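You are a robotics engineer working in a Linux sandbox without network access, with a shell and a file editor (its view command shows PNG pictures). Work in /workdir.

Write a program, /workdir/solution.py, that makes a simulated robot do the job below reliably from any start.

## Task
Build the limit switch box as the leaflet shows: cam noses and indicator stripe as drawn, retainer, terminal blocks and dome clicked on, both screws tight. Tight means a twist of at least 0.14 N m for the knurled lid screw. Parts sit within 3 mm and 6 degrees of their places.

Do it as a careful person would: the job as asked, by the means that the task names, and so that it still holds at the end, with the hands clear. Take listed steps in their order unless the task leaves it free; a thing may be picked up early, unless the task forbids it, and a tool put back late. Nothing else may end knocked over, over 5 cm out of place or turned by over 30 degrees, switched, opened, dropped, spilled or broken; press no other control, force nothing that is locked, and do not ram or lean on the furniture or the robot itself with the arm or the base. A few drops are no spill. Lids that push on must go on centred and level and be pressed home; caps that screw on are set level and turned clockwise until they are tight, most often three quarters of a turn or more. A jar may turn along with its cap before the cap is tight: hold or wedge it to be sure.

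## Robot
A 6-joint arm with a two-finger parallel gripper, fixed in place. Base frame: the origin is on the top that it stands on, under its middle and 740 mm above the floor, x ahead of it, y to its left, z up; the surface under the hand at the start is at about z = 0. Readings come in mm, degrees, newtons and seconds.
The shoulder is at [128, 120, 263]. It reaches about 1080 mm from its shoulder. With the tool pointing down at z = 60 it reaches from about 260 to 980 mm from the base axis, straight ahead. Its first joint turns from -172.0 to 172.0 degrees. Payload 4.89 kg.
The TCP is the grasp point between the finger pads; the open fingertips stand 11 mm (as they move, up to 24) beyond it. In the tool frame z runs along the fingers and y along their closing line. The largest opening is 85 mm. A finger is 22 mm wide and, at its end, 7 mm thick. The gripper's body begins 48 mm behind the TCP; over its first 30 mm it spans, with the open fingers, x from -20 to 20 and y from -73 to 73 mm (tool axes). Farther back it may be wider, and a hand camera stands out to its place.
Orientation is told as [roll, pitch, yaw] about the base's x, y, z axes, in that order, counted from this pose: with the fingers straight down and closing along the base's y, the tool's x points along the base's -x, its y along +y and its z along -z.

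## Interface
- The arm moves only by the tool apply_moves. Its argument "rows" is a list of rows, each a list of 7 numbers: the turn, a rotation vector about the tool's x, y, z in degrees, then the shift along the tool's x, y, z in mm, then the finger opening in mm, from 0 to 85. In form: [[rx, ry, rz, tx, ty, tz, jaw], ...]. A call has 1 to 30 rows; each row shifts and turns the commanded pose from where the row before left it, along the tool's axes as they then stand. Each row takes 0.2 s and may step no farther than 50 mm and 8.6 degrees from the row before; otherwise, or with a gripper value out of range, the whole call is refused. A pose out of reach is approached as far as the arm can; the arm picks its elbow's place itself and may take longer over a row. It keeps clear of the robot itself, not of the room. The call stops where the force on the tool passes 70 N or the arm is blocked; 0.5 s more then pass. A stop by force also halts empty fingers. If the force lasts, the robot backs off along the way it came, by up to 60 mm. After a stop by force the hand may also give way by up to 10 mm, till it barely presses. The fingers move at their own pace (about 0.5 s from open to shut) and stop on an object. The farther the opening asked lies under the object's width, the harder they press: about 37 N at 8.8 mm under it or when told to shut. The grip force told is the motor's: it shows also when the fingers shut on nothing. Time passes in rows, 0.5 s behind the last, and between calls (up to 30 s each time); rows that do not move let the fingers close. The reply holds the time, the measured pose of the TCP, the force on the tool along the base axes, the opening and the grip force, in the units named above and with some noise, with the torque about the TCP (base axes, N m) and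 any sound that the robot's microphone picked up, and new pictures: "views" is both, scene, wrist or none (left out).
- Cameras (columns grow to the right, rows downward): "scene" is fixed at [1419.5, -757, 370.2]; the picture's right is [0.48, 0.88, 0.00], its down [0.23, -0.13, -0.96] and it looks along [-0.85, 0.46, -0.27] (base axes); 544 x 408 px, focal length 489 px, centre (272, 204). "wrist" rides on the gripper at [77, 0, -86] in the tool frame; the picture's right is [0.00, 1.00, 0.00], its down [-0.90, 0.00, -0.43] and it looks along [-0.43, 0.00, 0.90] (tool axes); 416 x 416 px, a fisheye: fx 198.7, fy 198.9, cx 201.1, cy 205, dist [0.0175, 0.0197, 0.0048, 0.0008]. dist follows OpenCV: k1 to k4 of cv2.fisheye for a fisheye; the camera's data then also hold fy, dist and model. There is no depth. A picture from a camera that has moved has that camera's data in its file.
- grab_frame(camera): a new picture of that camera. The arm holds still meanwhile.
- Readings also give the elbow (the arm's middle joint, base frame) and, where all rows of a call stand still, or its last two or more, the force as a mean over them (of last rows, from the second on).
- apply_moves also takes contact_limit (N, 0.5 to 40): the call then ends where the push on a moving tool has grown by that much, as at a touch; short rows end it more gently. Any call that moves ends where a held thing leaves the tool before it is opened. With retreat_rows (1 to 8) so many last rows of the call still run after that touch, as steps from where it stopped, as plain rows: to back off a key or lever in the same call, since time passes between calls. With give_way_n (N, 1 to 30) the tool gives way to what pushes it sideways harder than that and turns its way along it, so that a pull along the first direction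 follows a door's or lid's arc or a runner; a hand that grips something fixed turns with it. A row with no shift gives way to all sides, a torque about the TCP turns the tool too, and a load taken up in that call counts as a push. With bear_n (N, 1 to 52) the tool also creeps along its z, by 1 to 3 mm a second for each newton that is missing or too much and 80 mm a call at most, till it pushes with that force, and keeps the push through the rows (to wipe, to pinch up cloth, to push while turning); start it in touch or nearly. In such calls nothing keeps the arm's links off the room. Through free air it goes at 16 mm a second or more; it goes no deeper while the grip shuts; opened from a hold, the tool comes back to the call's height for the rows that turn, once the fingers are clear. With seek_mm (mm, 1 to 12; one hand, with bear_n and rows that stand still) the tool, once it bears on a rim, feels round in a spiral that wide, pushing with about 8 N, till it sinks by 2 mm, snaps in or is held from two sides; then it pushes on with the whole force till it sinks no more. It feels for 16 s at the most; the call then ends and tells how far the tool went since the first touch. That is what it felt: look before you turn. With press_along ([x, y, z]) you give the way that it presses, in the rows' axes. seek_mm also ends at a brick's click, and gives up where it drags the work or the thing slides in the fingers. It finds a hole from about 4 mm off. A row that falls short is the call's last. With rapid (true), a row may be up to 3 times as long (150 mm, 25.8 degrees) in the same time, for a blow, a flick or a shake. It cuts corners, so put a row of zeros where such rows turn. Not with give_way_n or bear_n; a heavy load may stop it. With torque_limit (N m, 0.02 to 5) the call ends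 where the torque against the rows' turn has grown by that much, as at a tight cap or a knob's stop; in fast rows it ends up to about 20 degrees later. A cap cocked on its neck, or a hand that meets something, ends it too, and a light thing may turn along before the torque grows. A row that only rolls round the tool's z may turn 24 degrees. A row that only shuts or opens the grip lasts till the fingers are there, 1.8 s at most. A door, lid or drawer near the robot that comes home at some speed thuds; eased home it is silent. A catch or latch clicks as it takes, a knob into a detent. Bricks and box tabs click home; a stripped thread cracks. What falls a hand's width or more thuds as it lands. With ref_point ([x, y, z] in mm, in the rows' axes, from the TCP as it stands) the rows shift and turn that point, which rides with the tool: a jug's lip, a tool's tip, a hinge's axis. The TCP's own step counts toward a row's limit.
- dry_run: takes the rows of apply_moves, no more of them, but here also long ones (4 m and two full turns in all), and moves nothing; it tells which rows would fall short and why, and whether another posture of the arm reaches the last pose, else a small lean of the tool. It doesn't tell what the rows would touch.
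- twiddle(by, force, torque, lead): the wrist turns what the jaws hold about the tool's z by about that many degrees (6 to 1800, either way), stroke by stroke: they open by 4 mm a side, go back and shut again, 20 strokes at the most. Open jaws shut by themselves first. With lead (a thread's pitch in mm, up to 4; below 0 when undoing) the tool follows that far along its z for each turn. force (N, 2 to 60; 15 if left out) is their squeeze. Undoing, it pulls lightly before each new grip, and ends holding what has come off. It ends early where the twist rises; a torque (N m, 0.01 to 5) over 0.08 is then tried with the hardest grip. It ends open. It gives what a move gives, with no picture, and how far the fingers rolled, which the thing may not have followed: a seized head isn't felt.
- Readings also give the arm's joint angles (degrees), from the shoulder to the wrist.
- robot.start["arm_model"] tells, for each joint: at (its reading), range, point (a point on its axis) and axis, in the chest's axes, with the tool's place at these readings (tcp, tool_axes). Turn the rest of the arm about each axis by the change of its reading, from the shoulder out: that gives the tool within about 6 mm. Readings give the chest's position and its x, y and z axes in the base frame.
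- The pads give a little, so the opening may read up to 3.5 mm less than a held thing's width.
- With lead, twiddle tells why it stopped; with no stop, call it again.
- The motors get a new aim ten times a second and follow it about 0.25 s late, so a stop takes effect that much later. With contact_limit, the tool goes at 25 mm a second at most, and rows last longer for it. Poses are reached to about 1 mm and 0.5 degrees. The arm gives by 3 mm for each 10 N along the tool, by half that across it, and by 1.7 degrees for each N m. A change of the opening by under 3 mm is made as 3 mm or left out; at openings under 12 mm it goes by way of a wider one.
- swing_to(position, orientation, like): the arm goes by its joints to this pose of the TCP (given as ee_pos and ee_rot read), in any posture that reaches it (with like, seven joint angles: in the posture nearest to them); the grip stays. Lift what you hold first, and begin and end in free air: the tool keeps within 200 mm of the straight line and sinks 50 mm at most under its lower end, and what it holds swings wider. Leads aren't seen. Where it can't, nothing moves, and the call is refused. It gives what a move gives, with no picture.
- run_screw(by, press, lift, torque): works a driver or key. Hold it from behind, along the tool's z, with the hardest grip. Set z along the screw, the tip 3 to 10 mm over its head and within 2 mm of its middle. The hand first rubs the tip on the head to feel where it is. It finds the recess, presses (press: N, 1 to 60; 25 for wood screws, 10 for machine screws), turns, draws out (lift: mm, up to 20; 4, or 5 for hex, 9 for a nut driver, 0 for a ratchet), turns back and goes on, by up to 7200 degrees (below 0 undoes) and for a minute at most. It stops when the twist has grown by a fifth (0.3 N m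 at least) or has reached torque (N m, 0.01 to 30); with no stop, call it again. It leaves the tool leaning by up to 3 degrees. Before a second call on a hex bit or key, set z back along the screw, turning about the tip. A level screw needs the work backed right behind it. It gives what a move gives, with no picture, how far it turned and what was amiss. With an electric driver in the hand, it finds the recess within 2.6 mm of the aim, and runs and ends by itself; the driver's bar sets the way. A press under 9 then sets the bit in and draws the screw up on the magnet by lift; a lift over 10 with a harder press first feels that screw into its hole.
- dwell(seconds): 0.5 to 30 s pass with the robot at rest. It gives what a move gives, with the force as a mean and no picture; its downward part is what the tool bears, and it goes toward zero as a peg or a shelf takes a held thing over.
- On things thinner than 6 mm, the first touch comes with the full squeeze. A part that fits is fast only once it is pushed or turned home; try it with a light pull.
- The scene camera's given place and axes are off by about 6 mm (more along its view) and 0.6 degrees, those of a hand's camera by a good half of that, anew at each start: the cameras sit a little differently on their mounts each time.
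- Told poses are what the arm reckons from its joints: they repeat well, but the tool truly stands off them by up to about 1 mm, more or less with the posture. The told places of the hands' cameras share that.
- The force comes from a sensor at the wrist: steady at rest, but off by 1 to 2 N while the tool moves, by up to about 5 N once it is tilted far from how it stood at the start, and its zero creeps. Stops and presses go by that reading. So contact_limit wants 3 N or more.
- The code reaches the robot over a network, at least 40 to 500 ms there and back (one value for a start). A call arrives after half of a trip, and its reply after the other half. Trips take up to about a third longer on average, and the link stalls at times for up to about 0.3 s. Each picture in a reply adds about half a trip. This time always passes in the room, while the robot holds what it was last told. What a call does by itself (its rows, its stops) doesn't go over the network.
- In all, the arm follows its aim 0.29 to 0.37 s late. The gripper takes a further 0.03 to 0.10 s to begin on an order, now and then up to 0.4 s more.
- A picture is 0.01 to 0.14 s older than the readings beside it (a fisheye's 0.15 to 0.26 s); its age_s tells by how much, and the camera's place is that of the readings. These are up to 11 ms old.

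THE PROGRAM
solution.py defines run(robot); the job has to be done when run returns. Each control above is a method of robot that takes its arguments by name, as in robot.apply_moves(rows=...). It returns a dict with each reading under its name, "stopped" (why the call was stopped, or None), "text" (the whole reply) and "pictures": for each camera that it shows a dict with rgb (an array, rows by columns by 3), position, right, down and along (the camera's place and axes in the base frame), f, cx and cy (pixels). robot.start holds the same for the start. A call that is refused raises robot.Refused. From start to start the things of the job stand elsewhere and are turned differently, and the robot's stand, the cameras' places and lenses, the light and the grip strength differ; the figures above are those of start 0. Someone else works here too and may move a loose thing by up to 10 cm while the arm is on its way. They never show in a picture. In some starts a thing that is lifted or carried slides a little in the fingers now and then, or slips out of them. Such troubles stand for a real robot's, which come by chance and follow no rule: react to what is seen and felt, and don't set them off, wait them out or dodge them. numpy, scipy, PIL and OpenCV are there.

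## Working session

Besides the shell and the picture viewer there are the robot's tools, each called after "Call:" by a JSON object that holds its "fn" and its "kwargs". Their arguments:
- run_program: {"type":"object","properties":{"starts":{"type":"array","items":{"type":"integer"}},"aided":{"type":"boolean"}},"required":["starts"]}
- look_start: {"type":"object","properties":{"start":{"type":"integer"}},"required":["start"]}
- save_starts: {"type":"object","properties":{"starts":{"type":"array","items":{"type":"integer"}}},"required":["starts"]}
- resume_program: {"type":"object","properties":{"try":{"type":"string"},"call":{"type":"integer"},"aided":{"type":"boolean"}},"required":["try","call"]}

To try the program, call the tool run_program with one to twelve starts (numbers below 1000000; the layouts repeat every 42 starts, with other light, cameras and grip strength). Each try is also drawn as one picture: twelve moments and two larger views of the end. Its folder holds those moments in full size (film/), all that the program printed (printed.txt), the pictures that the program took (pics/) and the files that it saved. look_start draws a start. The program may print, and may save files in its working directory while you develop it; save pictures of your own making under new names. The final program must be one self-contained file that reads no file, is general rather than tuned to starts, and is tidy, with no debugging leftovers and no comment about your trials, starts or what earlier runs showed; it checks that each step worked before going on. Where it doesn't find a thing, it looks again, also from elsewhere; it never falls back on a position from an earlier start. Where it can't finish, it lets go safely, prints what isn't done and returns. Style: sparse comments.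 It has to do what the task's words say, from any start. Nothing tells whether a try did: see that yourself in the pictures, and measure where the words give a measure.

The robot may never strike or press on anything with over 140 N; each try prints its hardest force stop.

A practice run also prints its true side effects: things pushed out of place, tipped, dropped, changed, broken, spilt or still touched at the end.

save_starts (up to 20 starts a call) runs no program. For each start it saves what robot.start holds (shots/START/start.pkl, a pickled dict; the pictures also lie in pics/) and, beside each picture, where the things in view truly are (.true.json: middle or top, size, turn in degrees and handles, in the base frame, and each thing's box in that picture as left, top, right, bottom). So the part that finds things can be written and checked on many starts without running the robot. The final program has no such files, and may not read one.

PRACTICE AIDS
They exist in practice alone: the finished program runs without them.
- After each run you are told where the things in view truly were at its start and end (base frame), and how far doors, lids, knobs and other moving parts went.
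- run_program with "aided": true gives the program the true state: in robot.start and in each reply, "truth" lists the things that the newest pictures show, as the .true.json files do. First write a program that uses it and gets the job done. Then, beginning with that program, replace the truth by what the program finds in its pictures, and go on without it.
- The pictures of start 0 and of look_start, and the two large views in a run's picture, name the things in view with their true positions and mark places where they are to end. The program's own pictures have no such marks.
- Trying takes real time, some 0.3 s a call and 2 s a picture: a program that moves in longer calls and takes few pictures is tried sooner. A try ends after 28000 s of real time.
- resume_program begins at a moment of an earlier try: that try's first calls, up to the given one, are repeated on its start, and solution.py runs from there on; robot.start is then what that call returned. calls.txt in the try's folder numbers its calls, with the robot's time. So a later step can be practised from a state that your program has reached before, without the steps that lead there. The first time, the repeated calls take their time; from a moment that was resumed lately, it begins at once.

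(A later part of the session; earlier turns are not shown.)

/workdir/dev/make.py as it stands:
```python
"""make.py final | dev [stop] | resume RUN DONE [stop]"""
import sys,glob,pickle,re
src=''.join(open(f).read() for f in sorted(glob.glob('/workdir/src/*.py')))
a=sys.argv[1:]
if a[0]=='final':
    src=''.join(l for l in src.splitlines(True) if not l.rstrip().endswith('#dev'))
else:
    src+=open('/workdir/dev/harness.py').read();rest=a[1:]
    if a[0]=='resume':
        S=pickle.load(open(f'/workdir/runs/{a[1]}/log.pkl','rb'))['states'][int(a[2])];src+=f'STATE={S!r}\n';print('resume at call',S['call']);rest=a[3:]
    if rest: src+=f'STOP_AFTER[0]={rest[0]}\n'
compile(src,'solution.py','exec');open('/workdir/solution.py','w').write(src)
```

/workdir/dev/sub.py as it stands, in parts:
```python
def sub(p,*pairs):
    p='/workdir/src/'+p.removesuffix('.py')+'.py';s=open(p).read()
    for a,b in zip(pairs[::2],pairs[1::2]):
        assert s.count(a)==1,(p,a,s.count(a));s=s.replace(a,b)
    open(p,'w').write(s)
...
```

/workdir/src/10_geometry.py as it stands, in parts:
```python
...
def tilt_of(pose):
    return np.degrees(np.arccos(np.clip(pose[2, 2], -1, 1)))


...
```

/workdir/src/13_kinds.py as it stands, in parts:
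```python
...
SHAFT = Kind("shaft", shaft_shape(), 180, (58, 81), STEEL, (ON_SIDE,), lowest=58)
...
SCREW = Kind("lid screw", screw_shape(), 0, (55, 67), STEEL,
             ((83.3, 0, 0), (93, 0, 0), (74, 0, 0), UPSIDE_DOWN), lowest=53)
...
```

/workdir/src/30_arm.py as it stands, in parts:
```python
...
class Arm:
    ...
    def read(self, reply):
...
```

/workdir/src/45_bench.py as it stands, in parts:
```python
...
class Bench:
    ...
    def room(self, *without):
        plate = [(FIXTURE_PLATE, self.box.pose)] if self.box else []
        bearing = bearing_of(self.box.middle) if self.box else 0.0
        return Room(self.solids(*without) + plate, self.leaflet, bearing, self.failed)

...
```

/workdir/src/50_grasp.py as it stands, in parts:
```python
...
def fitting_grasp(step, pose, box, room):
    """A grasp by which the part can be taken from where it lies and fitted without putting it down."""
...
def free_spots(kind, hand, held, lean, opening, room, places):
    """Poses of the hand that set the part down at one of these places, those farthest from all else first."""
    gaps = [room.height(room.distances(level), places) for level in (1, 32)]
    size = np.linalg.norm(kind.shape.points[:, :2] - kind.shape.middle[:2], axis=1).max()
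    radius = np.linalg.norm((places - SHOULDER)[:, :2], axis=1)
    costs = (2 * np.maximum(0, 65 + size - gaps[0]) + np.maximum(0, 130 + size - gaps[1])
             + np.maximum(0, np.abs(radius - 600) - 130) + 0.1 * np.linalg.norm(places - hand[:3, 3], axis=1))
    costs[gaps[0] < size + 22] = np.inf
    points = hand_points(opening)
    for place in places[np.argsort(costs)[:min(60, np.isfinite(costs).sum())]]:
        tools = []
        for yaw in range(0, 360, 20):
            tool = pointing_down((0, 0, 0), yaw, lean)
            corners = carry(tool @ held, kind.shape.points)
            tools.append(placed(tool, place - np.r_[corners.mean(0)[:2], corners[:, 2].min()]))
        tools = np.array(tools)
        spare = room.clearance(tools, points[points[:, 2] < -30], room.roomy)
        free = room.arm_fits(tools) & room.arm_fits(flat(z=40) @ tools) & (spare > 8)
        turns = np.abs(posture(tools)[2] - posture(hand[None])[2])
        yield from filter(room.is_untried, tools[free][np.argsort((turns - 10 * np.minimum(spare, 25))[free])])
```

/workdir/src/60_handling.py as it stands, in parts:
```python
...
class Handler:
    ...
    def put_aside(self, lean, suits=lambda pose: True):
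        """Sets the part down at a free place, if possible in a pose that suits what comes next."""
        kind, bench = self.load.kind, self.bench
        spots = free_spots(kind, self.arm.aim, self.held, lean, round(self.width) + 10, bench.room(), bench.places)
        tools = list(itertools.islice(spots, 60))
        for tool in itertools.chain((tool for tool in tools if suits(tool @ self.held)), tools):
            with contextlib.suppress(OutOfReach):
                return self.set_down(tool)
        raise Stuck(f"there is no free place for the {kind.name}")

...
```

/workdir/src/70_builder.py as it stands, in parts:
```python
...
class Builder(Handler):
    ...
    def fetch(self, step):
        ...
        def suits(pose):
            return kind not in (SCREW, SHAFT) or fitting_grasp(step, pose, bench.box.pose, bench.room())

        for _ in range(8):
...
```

```bash
cd /workdir && cat src/45_bench.py src/25_reach.py
```

```text
# ---------------------------------------------------------------- the bench

class Stuck(Exception):
    """The job can't go on."""


class OutOfReach(Stuck):
    """The arm finds no free way to a part."""


@dataclasses.dataclass(eq=False)
class Thing:
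    """Something on the table; its kind is None until it has been seen from close by."""
    shape: Shape
    pose: np.ndarray
    kind: Kind = None
    colour: np.ndarray = None
    fixed: bool = False
    score: float = 0.0
    views: tuple = ()

    @property
    def middle(self):
        return carry(self.pose, self.shape.middle)

    def beside(self, other):
        return np.linalg.norm((self.middle - other.middle)[:2])


def places_within(pose, length, width, step=25):
    """Places on the table, within the arm's reach, that fill a rectangle about the pose."""
    x, y = np.meshgrid(np.arange(-length / 2, length / 2 + 1, step), np.arange(-width / 2, width / 2 + 1, step))
    places = carry(pose, np.c_[x.ravel(), y.ravel(), np.full(x.size, 6.0)])
    return places[(np.linalg.norm((places - SHOULDER)[:, :2], axis=1) < 1090) & (places[:, 0] > -50)]


class Bench:
    """What is known of the things on the table, and the ways to look at them."""

    def __init__(self, arm):
        self.arm = arm
        self.things, self.blanks, self.unsettled, self.failed = [], [], [], []
        self.leaflet = self.box = self.stand = self.tint = self.latest = self.places = None

    def solids(self, *without):
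        return [(thing.shape, thing.pose) for thing in self.things if thing not in without]

    def large_solids(self, *without):
        large = [thing for thing in self.things if (thing.fixed or thing.kind in (LID, SHAFT)) and thing not in without]
        return [(LEAFLET, self.leaflet), *((thing.shape, thing.pose) for thing in large)]

    def screens(self, thing):
        """The known things that may hide this one."""
        near = [other for other in self.things if other.kind and not other.fixed and other.beside(thing) < 70]
        return self.large_solids(thing, *near) + [(other.shape, other.pose) for other in near if other is not thing]

    def room(self, *without):
        plate = [(FIXTURE_PLATE, self.box.pose)] if self.box else []
        bearing = bearing_of(self.box.middle) if self.box else 0.0
        return Room(self.solids(*without) + plate, self.leaflet, bearing, self.failed)

    def look(self):
        self.latest = self.arm.look()
        return self.latest

    def view_from(self, tool, room):
        """A picture from this pose with open fingers, or None where no way leads there."""
        path = room.route(self.arm.aim, tool, hand_points(85))
        if path is None:
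            return None
        self.arm.jaw = 85.0
        return self.look() if self.arm.reach(*path) else None

    def shows(self, tool, places, solids):
        eye = (tool @ CAMERA)[:3, 3]
        shown = self.latest.would_show(tool, places)
        for shape, pose in [(ROBOT_BODY, np.eye(4)), *solids]:
            shown &= ~shape.hides(carry(inv(pose), places), carry(inv(pose), eye))
        return shown

    def look_around(self):
        """Finds the leaflet without swinging the base, since the upper arm might strike it."""
        first = posture(self.arm.aim[None])[1][0]
        views = []
        for reach, height, turns in ((520, 490, (0, 120, -120)), (360, 600, (-60, 60, 160))):
            position = around_base(first + np.degrees(np.arcsin(WRIST_SIDE / reach)), reach, height)
            self.arm.move(raised(self.arm.aim, max(0, 400 - self.arm.aim[2, 3])))
            for turn in turns:
                self.arm.reach(*sweep(self.arm.aim, pointing_down(position, first + turn))[3::3])
                views.append(self.look())
            self.tint = table_tint(views)
            self.leaflet, score = find_leaflet(views, self.tint)
            if score > 0.55:
                break
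        if score < 0.3:
            raise Stuck("the leaflet was not found")
        return views

    def locate_leaflet(self):
        """Looks afresh at where the leaflet stands."""
        room, views = self.room(), []
        for x, turn in ((-40, 0), (120, 90), (60, 180), (60, -90)):
            if len(views) < 2:
                tool = pointing_down(carry(self.leaflet, (x, 80, 350)), yaw_of(self.leaflet) + turn)
                views += filter(None, [self.view_from(tool, room)])
        if views:
            pose = refine(LEAFLET, self.leaflet, views, ON_TABLE, reaches=(6, 5, 3, 2, 2))
            fit = pose, match_score(LEAFLET, pose, views)
            note('leaflet', len(views), round(fit[1], 2), (inv(self.leaflet) @ pose)[:3, 3], round(yaw_of(inv(self.leaflet) @ pose), 1))  #dev
            if fit[1] < 0.5:
                fit = max(fit, find_leaflet(views, self.tint), key=lambda fit: fit[1])
            self.leaflet = fit[0]

    def survey(self, places, earlier=(), height=315):
        """Takes pictures until these places have been seen well from two sides."""
        room, solids = self.room(), self.large_solids()

        def worth(tool):
            return self.shows(tool, places, solids) * np.minimum(1.4 * sight((tool @ CAMERA)[:3, 3], places), 0.5)

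        stands = places.mean(0) + shift_grid(420, 84)
        stands = [spot for spot in stands if np.linalg.norm(places - spot, axis=1).min() < 150]
        tools = np.array([pointing_down((*spot[:2], height), bearing_of(spot) + turn)
                          for spot in stands for turn in (-110, -20, 70)])
        tools = tools[room.arm_fits(tools) & (room.clearance(tools, hand_points(85), room.roomy) > 15)]
        gains = np.array([worth(tool) for tool in tools]).reshape(len(tools), len(places))
        need = np.maximum(1 - sum(worth(view.tool) for view in earlier), np.zeros(len(places)))
        views = list(earlier)
        while len(tools) and len(views) < len(earlier) + 12:
            gain = np.minimum(gains, need).sum(1)
            if gain.max() < 3:
                break
            best = (gain / (1500 + np.linalg.norm(tools[:, :3, 3] - self.arm.aim[:3, 3], axis=1))).argmax()
            view = self.view_from(tools[best], room)
            if view:
                views.append(view)
                need = np.maximum(need - gains[best], 0)
            gains[np.linalg.norm(tools[:, :3, 3] - tools[best, :3, 3], axis=1) < 1] = 0
        return views

    def find_large(self, views, shapes):
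        """The best place for each of these shapes among the large pale patches, where it fits well."""
        found, room = {}, self.room()
        for patch in pale_patches(views, self.tint, self.large_solids()):
            near = [max(views, key=lambda view: sight(view.eye, patch[:3, 3])
                        * self.shows(view.tool, patch[None, :3, 3], self.large_solids())[0])]
            for turn in (-20, 70, -110, 160):
                if len(near) < 2:
                    tool = pointing_down(patch[:3, 3] + 190 * EZ, bearing_of(patch[:3, 3]) + turn)
                    near += filter(None, [self.view_from(tool, room)])
            fits = {shape: locate(shape, [patch @ flat(yaw=yaw) @ frame(-shape.middle * [1, 1, 0])
                                          for yaw in (0, -5, 5, 180, 175, 185)], near[-1:], 22, [(LEAFLET, self.leaflet)])
                    for shape in (HOUSING, LOADED_STAND, LID.shape)}
            note('large', patch[:2, 3], len(near), [round(float(fit[1]), 2) for fit in fits.values()])  #dev
            for shape in shapes:
                rating = fits[shape][1] - 0.5 * max(score for other, (_, score) in fits.items() if other is not shape)
                if rating > found.get(shape, (None, 0.17))[1]:
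                    found[shape] = fits[shape][0], rating
        return {shape: pose for shape, (pose, _) in found.items()}

    def find_fixtures(self, views):
        """Finds the housing and the stand with the shaft in it; returns all pictures taken so far."""
        for length, width, height in ((600, 350, 315), (1100, 700, 380), (1400, 1000, 330)):
            views = self.survey(places_within(self.leaflet @ flat(y=-width / 2), length, width), views, height)
            self.leaflet = refine(LEAFLET, self.leaflet, views, ON_TABLE, reaches=(5, 3, 2))
            found = self.find_large(views, (HOUSING, LOADED_STAND, LID.shape))
            if HOUSING in found and LOADED_STAND in found:
                self.box, self.stand = Thing(HOUSING, found[HOUSING]), Thing(STAND, found[LOADED_STAND])
                self.box.fixed = self.stand.fixed = True
                shaft = Thing(SHAFT.shape, self.stand.pose @ SHAFT_IN_STAND, SHAFT, score=0.5)
                self.things += [self.box, self.stand, shaft]
                if LID.shape in found and apart(found[LID.shape], self.box.pose)[0] > 60:
                    self.things.append(Thing(LID.shape, found[LID.shape], LID, score=0.5))
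                return views
        raise Stuck("the housing or the shaft's stand was not found")

    def calibrate(self):
        """Looks at the housing from all round, for its exact place and the camera's seat."""
        room, views = self.room(), []
        middle = self.box.pose[:3, 3]
        for yaw, lean in ((-135, 0), (-45, 0), (45, 0), (135, 0), (70, -22), (-20, 25), (-110, -22)):
            tools = np.array([pointing_down(middle + EZ * height, bearing_of(middle) - 15 + yaw, lean) @ frame((-35, 0, 0))
                              for height in (100, 120, 145, 175)])
            tools = tools[room.arm_fits(tools) & (room.clearance(tools, hand_points(85), room.roomy) > 12)]
            views += filter(None, [self.view_from(tool, room) for tool in tools[:1]])
        if len(views) < 4:
            raise Stuck("the housing can't be seen from enough sides")
        pose = calibrate(HOUSING, self.box.pose, views)
        if match_score(HOUSING, pose, views) < 0.45:
            raise Stuck("the housing doesn't look as it should")
        self.box.pose = flat(*pose[:3, 3], yaw_of(pose))

    def update_large(self, views):
        """Corrects the places of the large things, now that the camera's seat is known."""
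        self.leaflet = refine(LEAFLET, self.leaflet, views, ON_TABLE, reaches=(5, 3, 2))
        for thing in self.things:
            if thing is self.stand or thing.kind in (LID, SHAFT):
                near = sorted(views, key=lambda view: -sight(view.eye, thing.middle))[:4]
                before = thing.pose  #dev
                if thing.kind is SHAFT:
                    thing.pose = self.stand.pose @ SHAFT_IN_STAND
                else:
                    thing.pose = refine(thing.shape, thing.pose, near, ON_TABLE, self.large_solids(thing), (4, 3, 2, 2))
                note('update', thing.pose[:3, 3], (thing.pose - before)[:3, 3])  #dev

    def drift(self, screens):
        """How the box has seemingly moved in the latest picture, through the arm's errors in this posture."""
        target = next((thing for thing in self.things if thing.fixed and thing.kind is LID), self.box)
        screens = screens + self.large_solids(target)
        pose = refine(target.shape, target.pose, [self.latest], np.array([0.7, 0.7, 0.5, 0, 0, 0.2]), screens, (2, 1.5))
        score = match_score(target.shape, pose, [self.latest], screens)
        note('drift', round(score, 2), pose[:3, 3] - target.pose[:3, 3], round(yaw_of(pose @ inv(target.pose)), 2))  #dev
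        return pose @ inv(target.pose) if score > 0.45 and apart(pose, target.pose)[0] < 2 else np.eye(4)

    def mark_places(self):
        """Places amid the things, which are sure to be on the table."""
        outline = hull([thing.middle[:2] for thing in self.things]).astype(np.float32)
        places = places_within(self.box.pose, 1100, 700, 15) * [1, 1, 0]
        self.places = places[[cv2.pointPolygonTest(outline, place[:2].tolist(), False) > 0 for place in places]]

    def take_stock(self, views, around=None):
        """Brings the list of loose things up to date where the pictures show the table well, or just around a thing."""
        if not any(thing.kind is LID for thing in self.things):
            self.things += [Thing(shape, pose, LID, score=0.5) for shape, pose in self.find_large(views, [LID.shape]).items()]
        masked = self.large_solids(around) + ([(around.shape, around.pose)] if around else [])
        spots, seen = small_spots(views, self.tint, masked)
        new = []
        for outline, colour in spots:
            middle = (outline.min(0) + outline.max(0)) / 2
            if (np.abs(carry(inv(self.box.pose), (*middle, 0))) < (600, 400, 50)).all() and middle[0] > -60:
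                new.append(Thing(Shape().prism(outline - middle, 0, 24, 0), flat(*middle), colour=colour))
        old = [thing for thing in self.things if not thing.fixed and thing.kind not in (LID, SHAFT) and thing is not around]
        if around:
            new, old = ([thing for thing in group if thing.beside(around) < reach] for group, reach in ((new, 80), (old, 95)))
        for thing in old:
            same = [spot for spot in new if spot.beside(thing) < 12]
            cell = (thing.middle[:2] - GROUND[0, 0, :2]) / GROUND_CELL
            if same and (thing.kind or around):
                new.remove(same[0])
            elif same or sample(seen.astype(np.float32), cell[None])[0] > 0.3 and not around:
                self.things.remove(thing)
        self.things += new

    def look_closely(self, thing, count=2):
        """Pictures of a thing from close by and from different sides."""
        room, solids, target = self.room(), self.large_solids(thing), thing.middle
        corners = carry(thing.pose, thing.shape.points)
        corners = np.vstack([target, corners[corners[:, :2].argmin(0)], corners[corners[:, :2].argmax(0)]])
        corners[:, 2] = target[2] + 3
        options = list(itertools.product(range(0, 360, 20), (-30, -15, 0, 15, 30, 45), (67, 100, 150, 220)))
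        tools = np.array([pointing_down(target, yaw, lean) @ frame((-55, 0, -back)) for yaw, lean, back in options])
        costs = np.array([0.7 * abs(lean + 12) + 0.5 * back for _, lean, back in options])
        free = room.arm_fits(tools) & (room.clearance(tools, hand_points(85), room.roomy, room.UNSEEN_HEIGHT) > 8)
        tools, costs, views = tools[free], costs[free], []
        costs += 150 * np.array([1 - self.shows(tool, corners, solids).mean() for tool in tools])
        sights = unit((tools @ CAMERA)[:, :3, 3] - target)
        for _ in range(count + 6):
            if len(views) == count or not np.isfinite(costs).any():
                break
            best = (costs + 0.05 * np.abs(posture(tools)[2] - posture(self.arm.aim[None])[2])).argmin()
            view = self.view_from(tools[best], room)
            spread = np.degrees(np.arccos(np.minimum(sights @ sights[best], 1)))
            costs += np.where(spread < 5, np.inf, 2.5 * np.maximum(40 - spread, 0))
            views += [view] if view else []
        return views

    def examine(self, thing, wanted):
        """Works out what a thing is and how it lies; returns the pictures, or nothing where no part fits them."""
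        views = self.look_closely(thing)
        if not views:
            raise OutOfReach(f"the {wanted.name} can't be reached")
        screens, place = self.large_solids(thing), np.r_[thing.middle[:2], self.box.pose[2, 3]]
        if thing.kind:
            fits = {thing.kind: locate(thing.shape, [thing.pose], views, 10, screens, NEAR_TABLE)} if thing.score else {}
            kinds, radius = [] if fits and fits[thing.kind][1] > 0.42 else [thing.kind], 22
        else:
            fits, radius = {}, np.ptp(thing.shape.points[:, :2], axis=0).max() * 0.4 + 4
            kinds = [kind for kind in SMALL_KINDS if kind is wanted or kind.mismatch(thing.colour) < 2.5]
        for kind in kinds:
            fit = best_lie(kind, place, radius, views, screens)
            fits[kind] = max(fit, fits.get(kind, fit), key=lambda fit: fit[1])
        ratings = {kind: score - 0.04 * max(0, kind.mismatch(colour_of(kind.shape, pose, views)) - 3)
                   for kind, (pose, score) in fits.items()}
        kind = max(ratings, key=ratings.get)
        note('examine', thing.middle, {k.name[:8]: (round(fits[k][1], 2), round(r, 2)) for k, r in ratings.items()})  #dev
        if ratings[kind] < (0.28 if self.misses(thing) and kind is wanted else 0.33):
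            return None
        thing.kind, thing.shape, thing.views, (thing.pose, thing.score) = kind, kind.shape, views, fits[kind]
        self.take_stock(views, around=thing)
        return views

    def search(self, place, size=300):
        self.take_stock(self.survey(places_within(frame(place * [1, 1, 0]), size, size), height=280))

    def misses(self, thing):
        """How often a close look at this place has shown no part."""
        return sum(np.linalg.norm((thing.middle - place)[:2]) < 20 for place in self.blanks)

    def find(self, kind):
        """A loose part of this kind, freshly seen from close by."""
        def doubt(thing):
            misses = self.misses(thing)
            if thing.kind:
                return 3 * misses
            length = max(cv2.minAreaRect(thing.shape.points[:, :2].astype(np.float32))[1])
            hidden = carry(inv(self.leaflet), thing.middle)[1] > 90
            oversize = abs(length - 6 - np.ptp(kind.shape.points, axis=0).max())
            return 0.1 + kind.mismatch(thing.colour) + oversize / 15 + 3 * (misses + hidden)

        while self.unsettled:
            self.search(self.unsettled.pop())
        searches = [(1080, 680, 315), (1400, 1000, 360), (1100, 750, 240)]
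        for _ in range(14):
            thing = min((t for t in self.things if not t.fixed and t.kind in (None, kind)), key=doubt, default=None)
            if searches and (thing is None or doubt(thing) > 13 - 3 * len(searches)):
                length, width, height = searches.pop(0)
                self.take_stock(self.survey(places_within(self.box.pose, length, width), height=height))
            elif thing is None:
                break
            elif not self.examine(thing, kind):
                self.blanks.append(thing.middle)
                self.things.remove(thing)
                self.search(thing.middle)
            elif thing.kind is kind:
                return thing
        raise OutOfReach(f"the {kind.name} was not found")


# ---------------------------------------------------------------- reach and free space

SHOULDER = np.array([60.0, 0.0, 263.0])
UPPER_ARM, FOREARM, WRIST_SIDE, WRIST_LINK, HAND_LENGTH = 425.0, 392.0, 134.0, 100.0, 242.0
MAST, MAST_BEARING = np.array([-67.0, -170.0]), -107.0
LINK_RADII = np.repeat([60, 50, 56, 44, 54, 44], [2, 10, 5, 10, 3, 16])


def posture(tools):
    """For a stack of tool poses: which are in reach, the first and last joint's angles, and points in the links."""
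    pointing = tools[:, :3, 2]
    wrist = tools[:, :3, 3] - HAND_LENGTH * pointing - SHOULDER
    radius = np.hypot(wrist[:, 0], wrist[:, 1])
    first = np.arctan2(wrist[:, 1], wrist[:, 0]) - np.arcsin(np.minimum(WRIST_SIDE / radius, 1))
    ahead = np.c_[np.cos(first), np.sin(first), 0 * first]
    side = np.cross(EZ, ahead)
    link = unit(np.cross(pointing, side))
    bend = wrist - WRIST_LINK * link
    out, up = (bend * ahead).sum(1), bend[:, 2]
    span = np.hypot(out, up)
    cosine = (span ** 2 + UPPER_ARM ** 2 - FOREARM ** 2) / (2 * span * UPPER_ARM)
    rise = np.arctan2(up, out) + np.arccos(np.clip(cosine, -1, 1))
    elbow = UPPER_ARM * (np.cos(rise)[:, None] * ahead + np.sin(rise)[:, None] * EZ)
    across = tools[:, :3, 0]
    last = np.degrees(np.arctan2((np.cross(across, link) * pointing).sum(1), -(link * across).sum(1)))
    inner = bend - 127 * side
    runs = [(130 * side, 158 * side, 2), (0.1 * elbow + 138 * side, 0.94 * elbow + 138 * side, 10),
            (elbow + 150 * side, elbow + 27 * side, 5), (elbow + 7 * side, inner + 0.1 * (inner - elbow), 13),
            (inner - 30 * side, bend, 6), (bend - 45 * link, wrist - 20 * link, 5),
            (wrist - 45 * pointing, wrist + 70 * pointing, 5)]
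    links = np.concatenate([np.linspace(a, b, n, axis=1) for a, b, n in runs], axis=1) + SHOULDER
    in_reach = (span < 812) & (span > 157) & (radius > 190) & (np.abs(last) < 168)
    in_reach &= (np.linalg.norm(links[..., :2] - MAST, axis=2) > LINK_RADII + 48).all(1)
    in_reach &= np.degrees(first) > MAST_BEARING
    return in_reach, np.degrees(first), last, links


def pointing_down(position, yaw=0.0, lean=0.0):
    """A tool pose; a positive lean, about the closing line, lifts the camera's side."""
    return flat(*position, yaw) @ spin(EY, lean) @ DOWN


def bearing_of(point):
    return np.degrees(np.arctan2(point[1] - SHOULDER[1], point[0] - SHOULDER[0]))


def around_base(bearing, radius, z):
    angle = np.radians(bearing)
    return np.array([SHOULDER[0] + radius * np.cos(angle), SHOULDER[1] + radius * np.sin(angle), z])


def sweep(start, goal):
    """Poses, a third of a row apart, that swing round the base and keep the last joint within its range."""
    ends = []
    for tool, _, first, last in zip((start, goal), *posture(np.array([start, goal]))[:3]):
        wrist = tool[:3, 3] - HAND_LENGTH * tool[:3, 2]
        swing = unit(np.cross(tool[:3, 2], EZ)) * tilt_of(tool @ DOWN)
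        twist = first - last + wrap(yaw_of(frame(turn=-swing) @ tool @ DOWN) - first + last)
        ends.append([bearing_of(wrist), np.linalg.norm((wrist - SHOULDER)[:2]), tool[2, 3], twist, *swing])

    def between(n):
        values = np.linspace(*ends, n + 1)
        tools = np.tile(np.eye(4), (n + 1, 1, 1))
        turn = Rotation.from_rotvec(values[:, 4:], degrees=True) * Rotation.from_rotvec(values[:, 3:4] * EZ, True)
        tools[:, :3, :3] = turn.as_matrix() @ DOWN[:3, :3]
        tools[:, :3, 3] = around_base(*values[:, :3].T).T + HAND_LENGTH * tools[:, :3, 2] * [1, 1, 0]
        return tools

    rough = between(6)
    rows = 6 * np.max([apart(a, b) for a, b in zip(rough, rough[1:])] / np.array([47, 8.1]))
    return between(3 * max(1, int(np.ceil(rows))))


def board_gap(leaflet, points):
    """How far the points are from the leaflet's board."""
    local = carry(inv(leaflet @ BOARD), points) - [0, BOARD_SIZE[1] / 2, -2.5]
    return np.linalg.norm(np.maximum(np.abs(local) - [*BOARD_SIZE / 2, 2.5], 0), axis=-1)


ROBOT_BODY = (Shape().prism(rect(280, 356, x=13, y=-41), 68, 100, 0).prism(circle(80, 60), 100, 330, 0)
              .prism(circle(120), 0, 68, 0))


class Room:
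    """Heights of all that stands on the table, widened by margins for the fingers, for travel and for the links."""
    CELL, CORNER, SIZE = 2.0, np.array([-400.0, -1250.0]), (1250, 850)
    UNSEEN_HEIGHT = 45.0

    def __init__(self, things, leaflet, bearing, failed):
        self.leaflet, self.failed = leaflet, failed
        self.hub = pointing_down(around_base(bearing, 560, 330), bearing)
        heights = self.paint([(ROBOT_BODY, np.eye(4)), *things])
        self.wide = np.kron(widened(widened(heights, 3)[2::5, 2::5], 4), np.ones((5, 5), np.float32))
        heights = np.maximum(heights, widened(self.paint([(LEAFLET_BULK, leaflet)]), 2))
        self.tight = widened(heights, 1)
        self.roomy = widened(self.tight, 4)

    def paint(self, things):
        heights = np.zeros(self.SIZE, np.float32)
        pieces = [carry(pose, corners) for shape, pose in things for corners in shape.corners]
        for piece in sorted(pieces, key=lambda corners: corners[:, 2].max()):
            outline = np.round(hull((piece[:, :2] - self.CORNER) / self.CELL) * 16).astype(np.int32)
            cv2.fillConvexPoly(heights, outline, float(piece[:, 2].max() + 1), shift=4)
        return heights

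    def height(self, layer, points):
        cells = np.round((points[..., :2] - self.CORNER) / self.CELL).astype(int)
        return layer[np.clip(cells[..., 1], 0, self.SIZE[0] - 1), np.clip(cells[..., 0], 0, self.SIZE[1] - 1)]

    def distances(self, level):
        """A layer that tells how far each place is from anything that reaches this height."""
        return cv2.distanceTransform((self.tight < level).astype(np.uint8), cv2.DIST_L2, 5) * self.CELL

    def clearance(self, tools, points, layer, floor=0.0):
        """How high the lowest of these tool-frame points stays over the things, for each tool pose."""
        world = points @ tools[:, :3, :3].transpose(0, 2, 1) + tools[:, None, :3, 3]
        return (world[..., 2] - np.maximum(self.height(layer, world), floor)).min(1)

    def arm_fits(self, tools):
        in_reach, _, _, links = posture(tools)
        over = links[..., 2] - self.height(self.wide, links) - LINK_RADII
        return in_reach & (over[:, 5:] > 6).all(1) & (board_gap(self.leaflet, links) > LINK_RADII + 11).all(1)

    def is_untried(self, tool):
        """Whether this pose of the hand is unlike those in which something has gone wrong."""
        return all(np.greater(apart(tool, other), (25, 14)).any() for other in self.failed)

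    def route(self, start, goal, points):
        """Poses that lead up from the start, across and down to the goal; None where there is no free way."""
        lowest = max(start[2, 3], goal[2, 3])
        for height in (lowest, *np.arange(lowest + 15, max(460, lowest + 100), 20)):
            up, down = self.climb(start, height), self.climb(goal, height)
            if up and down:
                corners = up + down[::-1]
                legs = [sweep(a, b) for a, b in zip(corners, corners[1:])]
                tools = np.concatenate(legs)
                if (self.arm_fits(tools[1:]).all()
                        and self.clearance(tools, points, self.roomy, self.UNSEEN_HEIGHT).min() > 8):
                    return [up[0], *(tool for leg in legs for tool in leg[3::3]), goal]
        return None

    def climb(self, tool, height):
        """Straight up as far as the arm reaches, then up and toward the middle of its reach."""
        straight = np.array([raised(tool, rise) for rise in np.linspace(0, height - tool[2, 3], 12)])
        in_reach = posture(straight)[0]
        if in_reach[1:].all():
            return [straight[-1]]
        inward = around_base(bearing_of(tool[:3, 3]), 560, tool[2, 3]) - tool[:3, 3]
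        pulled = np.array([frame(inward * share) @ straight[-1] for share in np.linspace(0.05, 1, 20)])
        fits = self.arm_fits(pulled)
        return [straight[np.argmin(in_reach[1:])], pulled[fits.argmax()]] if fits.any() else None
```

```bash
cd /workdir && cat dev/t_plan.py dev/harness.py dev/brief.sh; cat src/13_kinds.py src/30_arm.py
```

```text
exec(open('/workdir/dev/lib.py').read());exec(open('/workdir/dev/world.py').read())
for s in map(int,sys.argv[1:]):
    t0=time.time();b=world(s);out=[];home=b.leaflet;off=(0,0,0)
    for _ in range(2):
        way=leaflet_way(home,off,b.box.pose,b.things)
        if way: off=way[-1];b.leaflet=slid(home,*off);out.append(f'WAY {off} {time.time()-t0:.0f}s')
    b.mark_places()
    for step in STEPS:
        th=next((t for t in b.things if t.kind is step.kind and not t.fixed),None)
        if th is None: continue
        for rnd in range(4):
            room=b.room(th);g=fitting_grasp(step,th.pose,b.box.pose,room);rho=round(np.linalg.norm((th.middle-SHOULDER)[:2]))
            h=g or staging_grasp(th.kind,th.pose,room)
            if h is None: out.append(f'NONE {th.kind.name} {rho}');break
            if room.route(raised(pointing_down(b.box.pose[:3,3]),200),raised(h.tool,40),hand_points(h.opening)) is None: out.append(f'NOWAY {th.kind.name} {rho}')
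            if g:
                end=seat_for(step,b.box.pose,g.held,room)@inv(g.held)
                if room.route(raised(g.tool,40),raised(end,step.entry+8),hand_points(g.opening)) is None: out.append(f'NOROUTE {th.kind.name}')
                if rnd>1: out.append(f'{th.kind.name[:8]} x{rnd}')
                break
            T=list(itertools.islice(free_spots(th.kind,h.tool,h.held,h.end_lean,h.opening,room,b.places),60))
            suits=lambda p: th.kind is not SCREW or fitting_grasp(step,p,b.box.pose,room)
            sp=next((t for t in itertools.chain((t for t in T if suits(t@h.held)),T) if room.route(raised(h.tool,30),raised(t,32),hand_points(h.opening)) is not None),None)
            if sp is None: out.append(f'NOSPOT {th.kind.name} {rho} {len(T)}');break
            th.pose=sp@h.held
            if tilt_of(th.pose)<15: th.pose=flat(*th.pose[:2,3],0,yaw_of(th.pose))
        else: out.append(f'LOOP {th.kind.name}')
        th.pose=b.box.pose@step.seat;th.fixed=True
    print(s,f'{time.time()-t0:.0f}s',' | '.join(out),flush=True)


# ---- dev harness
import pickle,base64,time,traceback,zlib
np.set_printoptions(suppress=True,precision=1,linewidth=250)
TRACE=[];LOG=[];SKETCH=[];NCALL=[0];NOW=[0.0];STOP_AFTER=[99];STATES={}
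def _fmt(x):
    if isinstance(x,dict): return '{'+', '.join(f'{k}:{_fmt(v)}' for k,v in x.items())+'}'
    if isinstance(x,tuple): return '('+' '.join(_fmt(v) for v in x)+')'
    return str(x)
def note(*a): TRACE.append(f'# {NCALL[0]} '+' '.join(_fmt(x) for x in a))
def sketch(view,*sets):
    for items in sets:
        P=carry(items[0][1],items[0][0].middle);mm=1.0*np.ptp(items[0][0].points,axis=0).max()+6;n=240
        c=view.project(P[None])[0];s=n/(2*min(208,mm*200/np.linalg.norm(P-view.eye)));M=np.array([[s,0,n/2-s*c[0]],[0,s,n/2-s*c[1]]])
        im=cv2.warpAffine(view.rgb.astype(np.uint8),M,(n,n),flags=cv2.INTER_CUBIC)
        for it in items:
            for p in (view.contour(it[0],it[1],it[2] if len(it)>2 else ())[1]@M[:,:2].T+M[:,2])[::2]: cv2.circle(im,(int(p[0]*8),int(p[1]*8)),6,(255,0,255),-1,cv2.LINE_AA,3)
        SKETCH.append((NCALL[0],cv2.imencode('.jpg',im[...,::-1])[1].tobytes()))
class _Spy:
    def __init__(s,r): s.r=r;s.start=r.start;s.Refused=r.Refused;s.last=None;s.so=[]
    def __getattr__(s,name):
        def call(**k):
            NCALL[0]+=1
            try: d=getattr(s.r,name)(**k)
            except s.r.Refused as e: TRACE.append(f'{NCALL[0]} {name} REFUSED {e}');raise
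            s.last=d
            if name=='grab_frame': TRACE.append(f'{NCALL[0]} pic {len(LOG)}');return d
            o={a:b for a,b in k.items() if a not in('rows','press_along')}
            if 'rows' in k: o['n']=len(k['rows']);o['j']=round(k['rows'][-1][6])
            extra=[l for l in d['text'].split('\n') if not l.startswith(('time_s','ee_','contact_f','mean f','torque:','opening','grasp_f','joint','elbow','chest'))]
            ex=' | '.join(extra).replace("the force on the tool changed by as much as was asked; the commanded pose now lies on the row's line, as far along as the tool got",'touch');so=[x for x in ex.split(' | ') if x.startswith('stops so far')];ex=' | '.join(x for x in ex.split(' | ') if x not in s.so);s.so=so or s.so
            if 'ee_pos' in d: TRACE.append(f"{NCALL[0]} {name[:7]} {_fmt(o)} t={d['time_s']} p={d['ee_pos']} r={d['ee_rot']} F={d.get('mean force',d['contact_force'])} T={d['torque']} o={d['opening']} g={d['grasp_force']} {ex}")
            else: TRACE.append(f'{NCALL[0]} {name} {ex}')
            return d
        return call
_look=Arm.look
def _logged(self):
    v=_look(self);d=self.robot.last;pic=dict(d['pictures']['wrist']);pic['rgb']=cv2.imencode('.png',pic['rgb'])[1].tobytes() if KEEP_PICS else None
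    LOG.append(dict(tag=str(NCALL[0]),pic=pic,tool=v.tool.copy(),opening=self.opening,truth=d.get('truth'),mount=self.mount.copy()));return v
Arm.look=_logged
KEEP_PICS=False
_KINDS={k.name:k for k in (*SMALL_KINDS,LID)}
def _state(b):
    B=b.bench;a=b.arm
    th=[('box' if t is B.box else 'stand' if t is B.stand else t.kind.name if t.kind else t.shape.corners[0][:len(t.shape.corners[0])//2,:2].tolist(),t.pose.tolist(),None if t.colour is None else list(map(float,t.colour)),t.fixed,float(t.score)) for t in B.things]
    return dict(call=NCALL[0],things=th,leaflet=B.leaflet.tolist(),tint=B.tint.tolist(),mount=a.mount.tolist(),offs=np.array(a.camera_offsets[-25:]).tolist(),aim=a.aim.tolist(),jaw=a.jaw,done=b.done,outline=hull(B.places[:,:2]).tolist(),home=b.leaflet_home.tolist(),offset=list(b.leaflet_offset))
class _Halt(BaseException): pass
def checkpoint(b):
    STATES[b.done]=_state(b);note('CHECKPOINT',b.done,'t',b.arm.reply['time_s'],'real',round(time.time()-NOW[0]),'cpu',round(time.process_time()))
    if b.done>=STOP_AFTER[0]: raise _Halt
def restore(b):
    if not STATE: return
    S=STATE;B=b.bench;a=b.arm;NCALL[0]=S['call'];b.done=S['done'];B.leaflet=np.array(S['leaflet']);B.tint=np.array(S['tint']);a.mount[:]=S['mount'];a.camera_offsets=list(np.array(S['offs']));a.aim=np.array(S['aim']);a.jaw=S['jaw'];b.leaflet_home=np.array(S['home']);b.leaflet_offset=tuple(S.get('offset',(0,0,0)))
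    for k,p,c,f,sc in S['things']:
        kind=_KINDS.get(k) if isinstance(k,str) else None
        t=Thing(kind.shape if kind else HOUSING if k=='box' else STAND if k=='stand' else Shape().prism(np.array(k),0,24,0),np.array(p),kind,None if c is None else np.array(c),f,sc or (0.5 if kind in (LID,SHAFT) else 0));B.things.append(t)
        if k=='box': B.box=t
        if k=='stand': B.stand=t
    o=np.array(S['outline'],np.float32);P=places_within(B.box.pose,1100,700,15)*[1,1,0];B.places=P[[cv2.pointPolygonTest(o,p[:2].tolist(),True)>-1 for p in P]];B.look()
_run=run
def run(robot):
    NOW[0]=time.time()
    try: _run(_Spy(robot))
    except _Halt: pass
    except Exception: print(traceback.format_exc()[-1500:]);TRACE.append(traceback.format_exc())
    finally:
        open('trace.txt','w').write('\n'.join(TRACE)+'\n');pickle.dump(dict(log=LOG,sketch=SKETCH,states=STATES),open('log.pkl','wb'))
        print('calls',NCALL[0],'pics',len(LOG),'real',round(time.time()-NOW[0]),'cpu',round(time.process_time()),'done',max(STATES,default=None),'mishaps',sum('MISHAP' in l for l in TRACE))
STATE=None
#!/bin/bash
# brief.sh RUN [from to]: only the unusual
awk -v a=${2:-0} -v b=${3:-99999} '{n=($1=="#")?$2:$1} n>=a&&n<=b' /workdir/runs/$1/trace.txt | python3 -c "
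import sys,re
for l in sys.stdin:
    l=l.rstrip();w=l.split();show=False
    if l.startswith('#'):
        t=w[2];num=lambda s:[float(x) for x in re.findall(r'-?\d+\.?\d*',s)]
        if t in('MISHAP','drag','leaflet','box','searchbox') or t=='way' and '[]' not in l: show=True
        elif t=='found': show=float(w[-1])<.45
        elif t=='pre': show=float(w[3])<.4 or max(map(abs,num(l[l.index('['):])))>1.3
        elif t=='hold': v=num(l[l.index('['):]);show=w[3]=='1' and (float(w[4])<.35 or max(map(abs,v[:3]))>1.3 or max(map(abs,v[3:]))>3)
        elif t=='gap': show=float(w[3])>9
        elif t=='inspect': v=num(l[l.index('inspect'):]);show=v[0]<.42 or max(map(abs,v[1:3]))>1.4 or v[3]>5.2
        elif t=='drift': show=float(w[3])<.45
        elif t=='examine': show=max(float(x) for x in re.findall(r' (-?\d\.\d+)\)',l))<.42
    else: show=bool(re.search('thud|crack|out of reach|passed its|REFUSED|stops so|left the|blocked|Error|line |rose',l));l=re.sub(r' (T|g|r)=(\[[^]]*\]|\S+)','',l)
    if show: print(l[:${W:-190}])
"


UPRIGHT, UPSIDE_DOWN, ON_SIDE, ON_END = (0, 0, 0), (180, 0, 0), (90, 0, 0), (0, 90, 0)


@dataclasses.dataclass(eq=False)
class Kind:
    """A sort of part."""
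    name: str
    shape: Shape
    period: float           # the turn about its axis that maps it onto itself; 0 if it is round
    held: tuple             # the heights between which the pads can hold it
    colour: tuple           # its tones less those of the table
    rests: tuple            # the turns in which it can lie
    pinched: str = ""       # the axes along which the fingers may close; none are named if its sides are round
    lowest: float = 1.5     # how far down the fingertips may go when it is upright
    squeeze: float = 85.0   # how far under its width the fingers are told to close

    @property
    def core(self):
        return np.linspace(*self.held, 12)[:, None] * EZ

    def mismatch(self, colour):
        spread = np.array([0.16, 0.05, 0.07]) + 0.13 * np.abs(self.colour)
        return np.linalg.norm((colour - np.array(self.colour)) / spread)

    def resting(self, turn):
        """The poses, with the middle over the origin, in which it may lie with this turn."""
        pose = frame(turn=turn)
        pose[:3, 3] = -np.r_[carry(pose, self.shape.middle)[:2], carry(pose, self.shape.points)[:, 2].min()]
        period = self.period if abs(pose[2, 2]) > 0.99 else 360
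        step = 6 if np.ptp(carry(pose, self.shape.points)[:, :2], axis=0).max() > 50 else 10
        return [flat(yaw=yaw) @ pose for yaw in np.arange(0, period or 1, step)]


STEEL = (0.15, -0.14, -0.25)
BUSH = Kind("bush", bush_shape(), 0, (11, 18), (-0.14, -0.29, -0.84), (UPRIGHT, UPSIDE_DOWN, (74, 0, 0)))
SHAFT = Kind("shaft", shaft_shape(), 180, (58, 81), STEEL, (ON_SIDE,), lowest=58)
RED_CAM = Kind("red cam", cam_shape(), 360, (0, 9), (-0.3, -0.85, -0.98), (UPRIGHT, ON_SIDE), "yz")
GREEN_CAM = Kind("green cam", cam_shape(), 360, (0, 9), (-0.34, 0.44, -0.04), (UPRIGHT, ON_SIDE), "yz")
SPACER = Kind("spacer", spacer_shape(), 0, (0, 9), (-0.71, -0.1, -0.16), (UPRIGHT, ON_SIDE))
SWITCH = Kind("microswitch", switch_shape(), 360, (0, 10), (-0.52, -0.18, -0.3),
              (UPRIGHT, UPSIDE_DOWN, ON_SIDE, (-90, 0, 0)), "yz")
INSULATOR = Kind("insulator", plate_shape(18, 8), 180, (0, 8), (0.5, -0.18, -0.34), (UPRIGHT, ON_SIDE, ON_END), "xyz")
RETAINER = Kind("retainer", retainer_shape(), 180, (0, 11), (0.06, -0.56, -0.98),
                (UPRIGHT, UPSIDE_DOWN, ON_SIDE, ON_END), "xyz")
BLUE_BLOCK, YELLOW_BLOCK, GREY_BLOCK = (
    Kind(f"{name} terminal block", block_shape(), 180, (6, 20), colour, (ON_SIDE, UPRIGHT, ON_END, UPSIDE_DOWN), "xyz")
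    for name, colour in (("blue", (-0.12, 0.14, 0.5)), ("yellow", (0.16, -0.23, -1.02)),
                         ("grey", (0.03, -0.14, -0.24))))
LID = Kind("lid", lid_shape(), 180, (46, 55), (0.45, -0.16, -0.3), (UPRIGHT,), lowest=47)
SCREW = Kind("lid screw", screw_shape(), 0, (55, 67), STEEL,
             ((83.3, 0, 0), (93, 0, 0), (74, 0, 0), UPSIDE_DOWN), lowest=53)
DRUM = Kind("indicator drum", drum_shape(), 180, (0, 16), (0.07, -0.23, -1.04), (UPRIGHT, UPSIDE_DOWN, ON_SIDE))
DOME = Kind("dome", dome_shape(), 0, (6, 25), (0.33, -0.12, -0.24), (UPRIGHT, ON_SIDE), squeeze=5)
SMALL_KINDS = (BUSH, SHAFT, RED_CAM, GREEN_CAM, SPACER, SWITCH, INSULATOR, RETAINER, BLUE_BLOCK, YELLOW_BLOCK,
               GREY_BLOCK, SCREW, DRUM, DOME)
HOUSING, STAND, LOADED_STAND = housing_shape(), stand_shape(False), stand_shape(True)
SHAFT_IN_STAND = flat(z=4)


@dataclasses.dataclass(eq=False)
class Step:
    """One part of the leaflet's plan; places are in the box frame."""
    kind: Kind
    seat: np.ndarray
    entry: float             # how far over its seat it first meets something
    tips: float              # the fingertips' height on the part
    hands: tuple = (0, 180)  # the yaws of the hand for which there is room at the seat
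    forced: float = 0.0      # the last stretch, which takes pressing or turning
    clicks: bool = False
    push: float = 8.0        # how hard it can be pushed without sliding in the fingers


ANY_HAND = tuple(range(0, 360, 30))
STEPS = [
    Step(BUSH, flat(z=18), 12, 11.5, forced=8, push=18),
    Step(SHAFT, flat(z=11.5), 25, 58, ANY_HAND),
    Step(RED_CAM, flat(z=36, yaw=180), 69, 1.5),
    Step(SPACER, flat(z=45), 60, 1.5),
    Step(GREEN_CAM, flat(z=54, yaw=-90), 51, 1.5, (90, 270)),
    Step(SWITCH, flat(-40, 0, 35), 33, 1.5),
    Step(INSULATOR, flat(-40, 0, 45), 23, 1.5),
    Step(SWITCH, flat(-40, 0, 53), 15, 1.5),
    Step(RETAINER, flat(-40, 0, 63), 5, 1.5, (0, 90, 180, 270), 3, True, 18),
    Step(BLUE_BLOCK, flat(38, 0, 25), 5, 9, (0, 180), 3, True, 18),
    Step(YELLOW_BLOCK, flat(38, -22, 25), 5, 14.5, (90, 270), 3, True, 18),
    Step(GREY_BLOCK, flat(38, 22, 25), 5, 14.5, (90, 270), 3, True, 18),
    Step(LID, flat(z=34), 32, 47, ANY_HAND),
    Step(SCREW, flat(-72, 0, 25), 55, 59.5, ANY_HAND, 5),
    Step(SCREW, flat(72, 0, 25), 55, 59.5, ANY_HAND, 5),
    Step(DRUM, flat(z=93.3), 12, 3, ANY_HAND),
    Step(DOME, flat(z=89), 23, 10, ANY_HAND, 3, True),
]


# ---------------------------------------------------------------- the arm

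STILL = [0.0] * 6
TIGHT_TWIST, THREAD_PITCH = 0.21, 0.8


class Arm:
    """Keeps track of the commanded pose and turns poses into rows."""

    def __init__(self, robot):
        self.robot = robot
        self.mount, self.camera_offsets, self.clicked = np.eye(4), [], False
        self.read(robot.start)
        self.aim, self.doubt, self.jaw = self.pose.copy(), 0.3, 85.0

    def read(self, reply):
        self.reply = reply
        self.pose = placed(DOWN, reply["ee_pos"])
        self.pose[:3, :3] = Rotation.from_euler("xyz", reply["ee_rot"], degrees=True).as_matrix() @ DOWN[:3, :3]
        self.opening = reply["opening"]
        self.stopped = reply["stopped"] or any(words in reply["text"] for words in ("out of reach", "leant on"))
        self.force = np.array(reply.get("mean force", reply["contact_force"]))
        self.clicked |= any(sound in reply["text"].partition("heard:")[2] for sound in ("snap", "click"))
        return reply

    def rows(self, path, speed):
        rows, at = [], self.aim
        for goal in path:
            distance, angle = apart(at, goal)
            turn = turn_of(inv(at) @ goal)
            n = int(np.ceil(max(distance / (0.2 * speed), angle / 8.5) - 1e-4))
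            shift = (goal[:3, 3] - at[:3, 3]) / max(n, 1)
            for _ in range(n):
                rows.append([*(turn / n), *(shift @ at[:3, :3])])
                at = placed(at @ frame(turn=turn / n), at[:3, 3] + shift)
        return rows

    def send(self, rows, **options):
        return self.read(self.robot.apply_moves(rows=[[*map(float, row), self.jaw] for row in rows], **options))

    def move(self, *path, speed=248, settle=0, **options):
        """Follows the poses; tells whether it got to the last one."""
        rows = self.rows(path, speed) + [STILL] * settle
        turning = any(apart(self.aim, goal)[1] > 0.5 for goal in path)
        for first in range(0, len(rows), 30):
            self.send(rows[first:first + 30], **options)
            if self.stopped:
                self.lose_aim(turning)
                return False
        self.aim = path[-1].copy()
        if settle and not options:
            self.learn_aim()
        return True

    def lose_aim(self, turned=True):
        self.aim, self.doubt = placed(self.pose if turned else self.aim, self.pose[:3, 3]), 1.0

    def learn_aim(self):
        """At rest in free air, the measured pose tells where the commanded one lies."""
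        distance, angle = apart(self.aim, self.pose)
        if distance > 1.6 or angle > 0.9:
            self.aim, self.doubt = self.pose.copy(), 0.4
        else:
            gain = self.doubt ** 2 / (self.doubt ** 2 + 0.4 ** 2)
            self.aim[:3, 3] += gain * (self.pose[:3, 3] - self.aim[:3, 3])
            self.doubt = max(0.15, self.doubt * np.sqrt(1 - gain))

    def reach(self, *path, speed=248):
        """Like move, but comes to rest at the last pose and corrects what is left over."""
        arrived = self.move(*path, speed=speed, settle=3)
        distance, angle = apart(self.pose, path[-1])
        if arrived and (distance > 1.6 or angle > 0.9):
            arrived = self.move(path[-1], speed=speed, settle=3)
        return arrived

    def grip(self, opening):
        self.jaw = float(np.clip(opening, 0, 85))
        self.send([STILL] * 3)

    def twiddle(self, angle):
        """Turns what is between the fingers clockwise; tells whether it ended by getting tight."""
        reply = self.read(self.robot.twiddle(by=angle, force=15, torque=TIGHT_TWIST, lead=THREAD_PITCH))
        self.lose_aim()
        self.jaw = self.opening
        return "rose to the torque" in reply["text"]

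    def look(self):
        picture = self.robot.grab_frame(camera="wrist")["pictures"]["wrist"]
        told = frame(picture["position"])
        axes = np.column_stack([picture[key] for key in ("right", "down", "along")])
        told[:3, :3] = Rotation.from_matrix(axes).as_matrix()
        # The told camera and tool poses differ by a steady shift; the camera's is the later reading.
        tool = told @ inv(CAMERA)
        self.camera_offsets.append(tool[:3, 3] - self.pose[:3, 3])
        tool[:3, 3] -= np.median(self.camera_offsets[-25:], axis=0)
        return View(picture, tool, self.opening, self.mount)
```

```bash
cd /workdir && cat dev/sub.py dev/world.py && python3 - <<'E'
exec(open('dev/sub.py').read())
sub('src/70_builder.py','''            return kind not in (SCREW, SHAFT) or fitting_grasp(step, pose, bench.box.pose, bench.room())
''','''            needs_turning = tilt_of(pose) > 10 and kind not in (SCREW, SHAFT)
            return needs_turning or fitting_grasp(step, pose, bench.box.pose, room)
''')
sub('src/50_grasp.py','''        yield from filter(room.is_untried, tools[free][np.argsort((turns - 10 * np.minimum(spare, 25))[free])])''',
'''        yield from filter(room.is_untried, tools[free][np.argsort((turns - 10 * np.minimum(spare, 25))[free])[:6]])''')
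sub('src/60_handling.py','tools = list(itertools.islice(spots, 60))','tools = list(itertools.islice(spots, 150))')
sub('dev/t_plan.py','b.places),60))','b.places),150))','suits=lambda p: th.kind is not SCREW or fitting_grasp','suits=lambda p: (th.kind is not SCREW and tilt_of(p)>10) or fitting_grasp')
E
python3 dev/make.py dev; (timeout 570 python3 dev/t_plan.py 15 33 10 > /tmp/a.txt & timeout 570 python3 dev/t_plan.py 0 1 2 3 4 5 > /tmp/b.txt; wait); cat /tmp/a.txt /tmp/b.txt
```

```text
def sub(p,*pairs):
    p='/workdir/src/'+p.removesuffix('.py')+'.py';s=open(p).read()
    for a,b in zip(pairs[::2],pairs[1::2]):
        assert s.count(a)==1,(p,a,s.count(a));s=s.replace(a,b)
    open(p,'w').write(s)
def between(p,a,b,new):
    p='/workdir/src/'+p.removesuffix('.py')+'.py';s=open(p).read();i=s.index(a);j=s.index(b,i) if b else len(s);open(p,'w').write(s[:i]+new+s[j:])
from truth import truth
LP={s:p[0] for s,p in pickle.load(open('/workdir/dev/leaflets.pkl','rb')).items()}
for s,(x,y,w) in {3:(602,-89,4),7:(451,-134,-5),8:(582,-118,-2),13:(693,11,-46),25:(765,18,-53),28:(491,-81,3),41:(504,-167,-2),34:(378,-141,7)}.items(): LP[s]=flat(x,y,0,w)
NAMES={'shaft bush':BUSH,'cam shaft':SHAFT,'red cam':RED_CAM,'cam spacer':SPACER,'green cam':GREEN_CAM,'microswitch':SWITCH,'switch insulator':INSULATOR,'switch box lid':LID,'indicator drum':DRUM,'switch retainer':RETAINER,'grey terminal block':GREY_BLOCK,'blue terminal block':BLUE_BLOCK,'yellow terminal block':YELLOW_BLOCK,'knurled lid screw':SCREW,'clear dome':DOME}
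def world(s,sign=1):
    T=truth(s);sh=[t for t in T if t['name']=='cam shaft'][0];S=flat(*sh['centre'][:2],0,sh['yaw']);H=S@flat(-165,-115)
    b=Bench(None);b.box=Thing(HOUSING,H,fixed=True);b.stand=Thing(STAND,S,fixed=True);b.things=[b.box,b.stand]
    L=LP[s];d=inv(H)@L
    b.leaflet=L if abs(d[1,3]-235)<60 and abs(yaw_of(d))<15 else H@flat(-40,230)
    for t in T:
        k=NAMES[t['name']];P=flat(yaw=t['yaw']-(k is SCREW)*(90+180*(t['tilt']>90)))@spin(EX,sign*t['tilt']);P[:3,3]=t['centre']-carry(P,k.shape.middle)
        if t['tilt']==0: P[2,3]=t['foot_top_z'][0]
        if k is SCREW: P[2,3]+=8.6-carry(P,(0,0,61))[2]
        b.things.append(Thing(k.shape,P,k))
    return b
15 2s LOOP microswitch
33 2s grey ter x2 | NONE lid screw 685
10 2s NONE lid screw 658
0 2s 
1 1s WAY (220, 0, 0) 0s
2 2s WAY (160, 40, 0) 0s | yellow t x2 | grey ter x2
3 1s 
4 2s WAY (120, 0, 0) 0s
5 1s yellow t x2Traceback (most recent call last):
  File "<stdin>", line 2, in <module>
  File "<string>", line 2, in sub
FileNotFoundError: [Errno 2] No such file or directory: '/workdir/src/src/70_builder.py'
```

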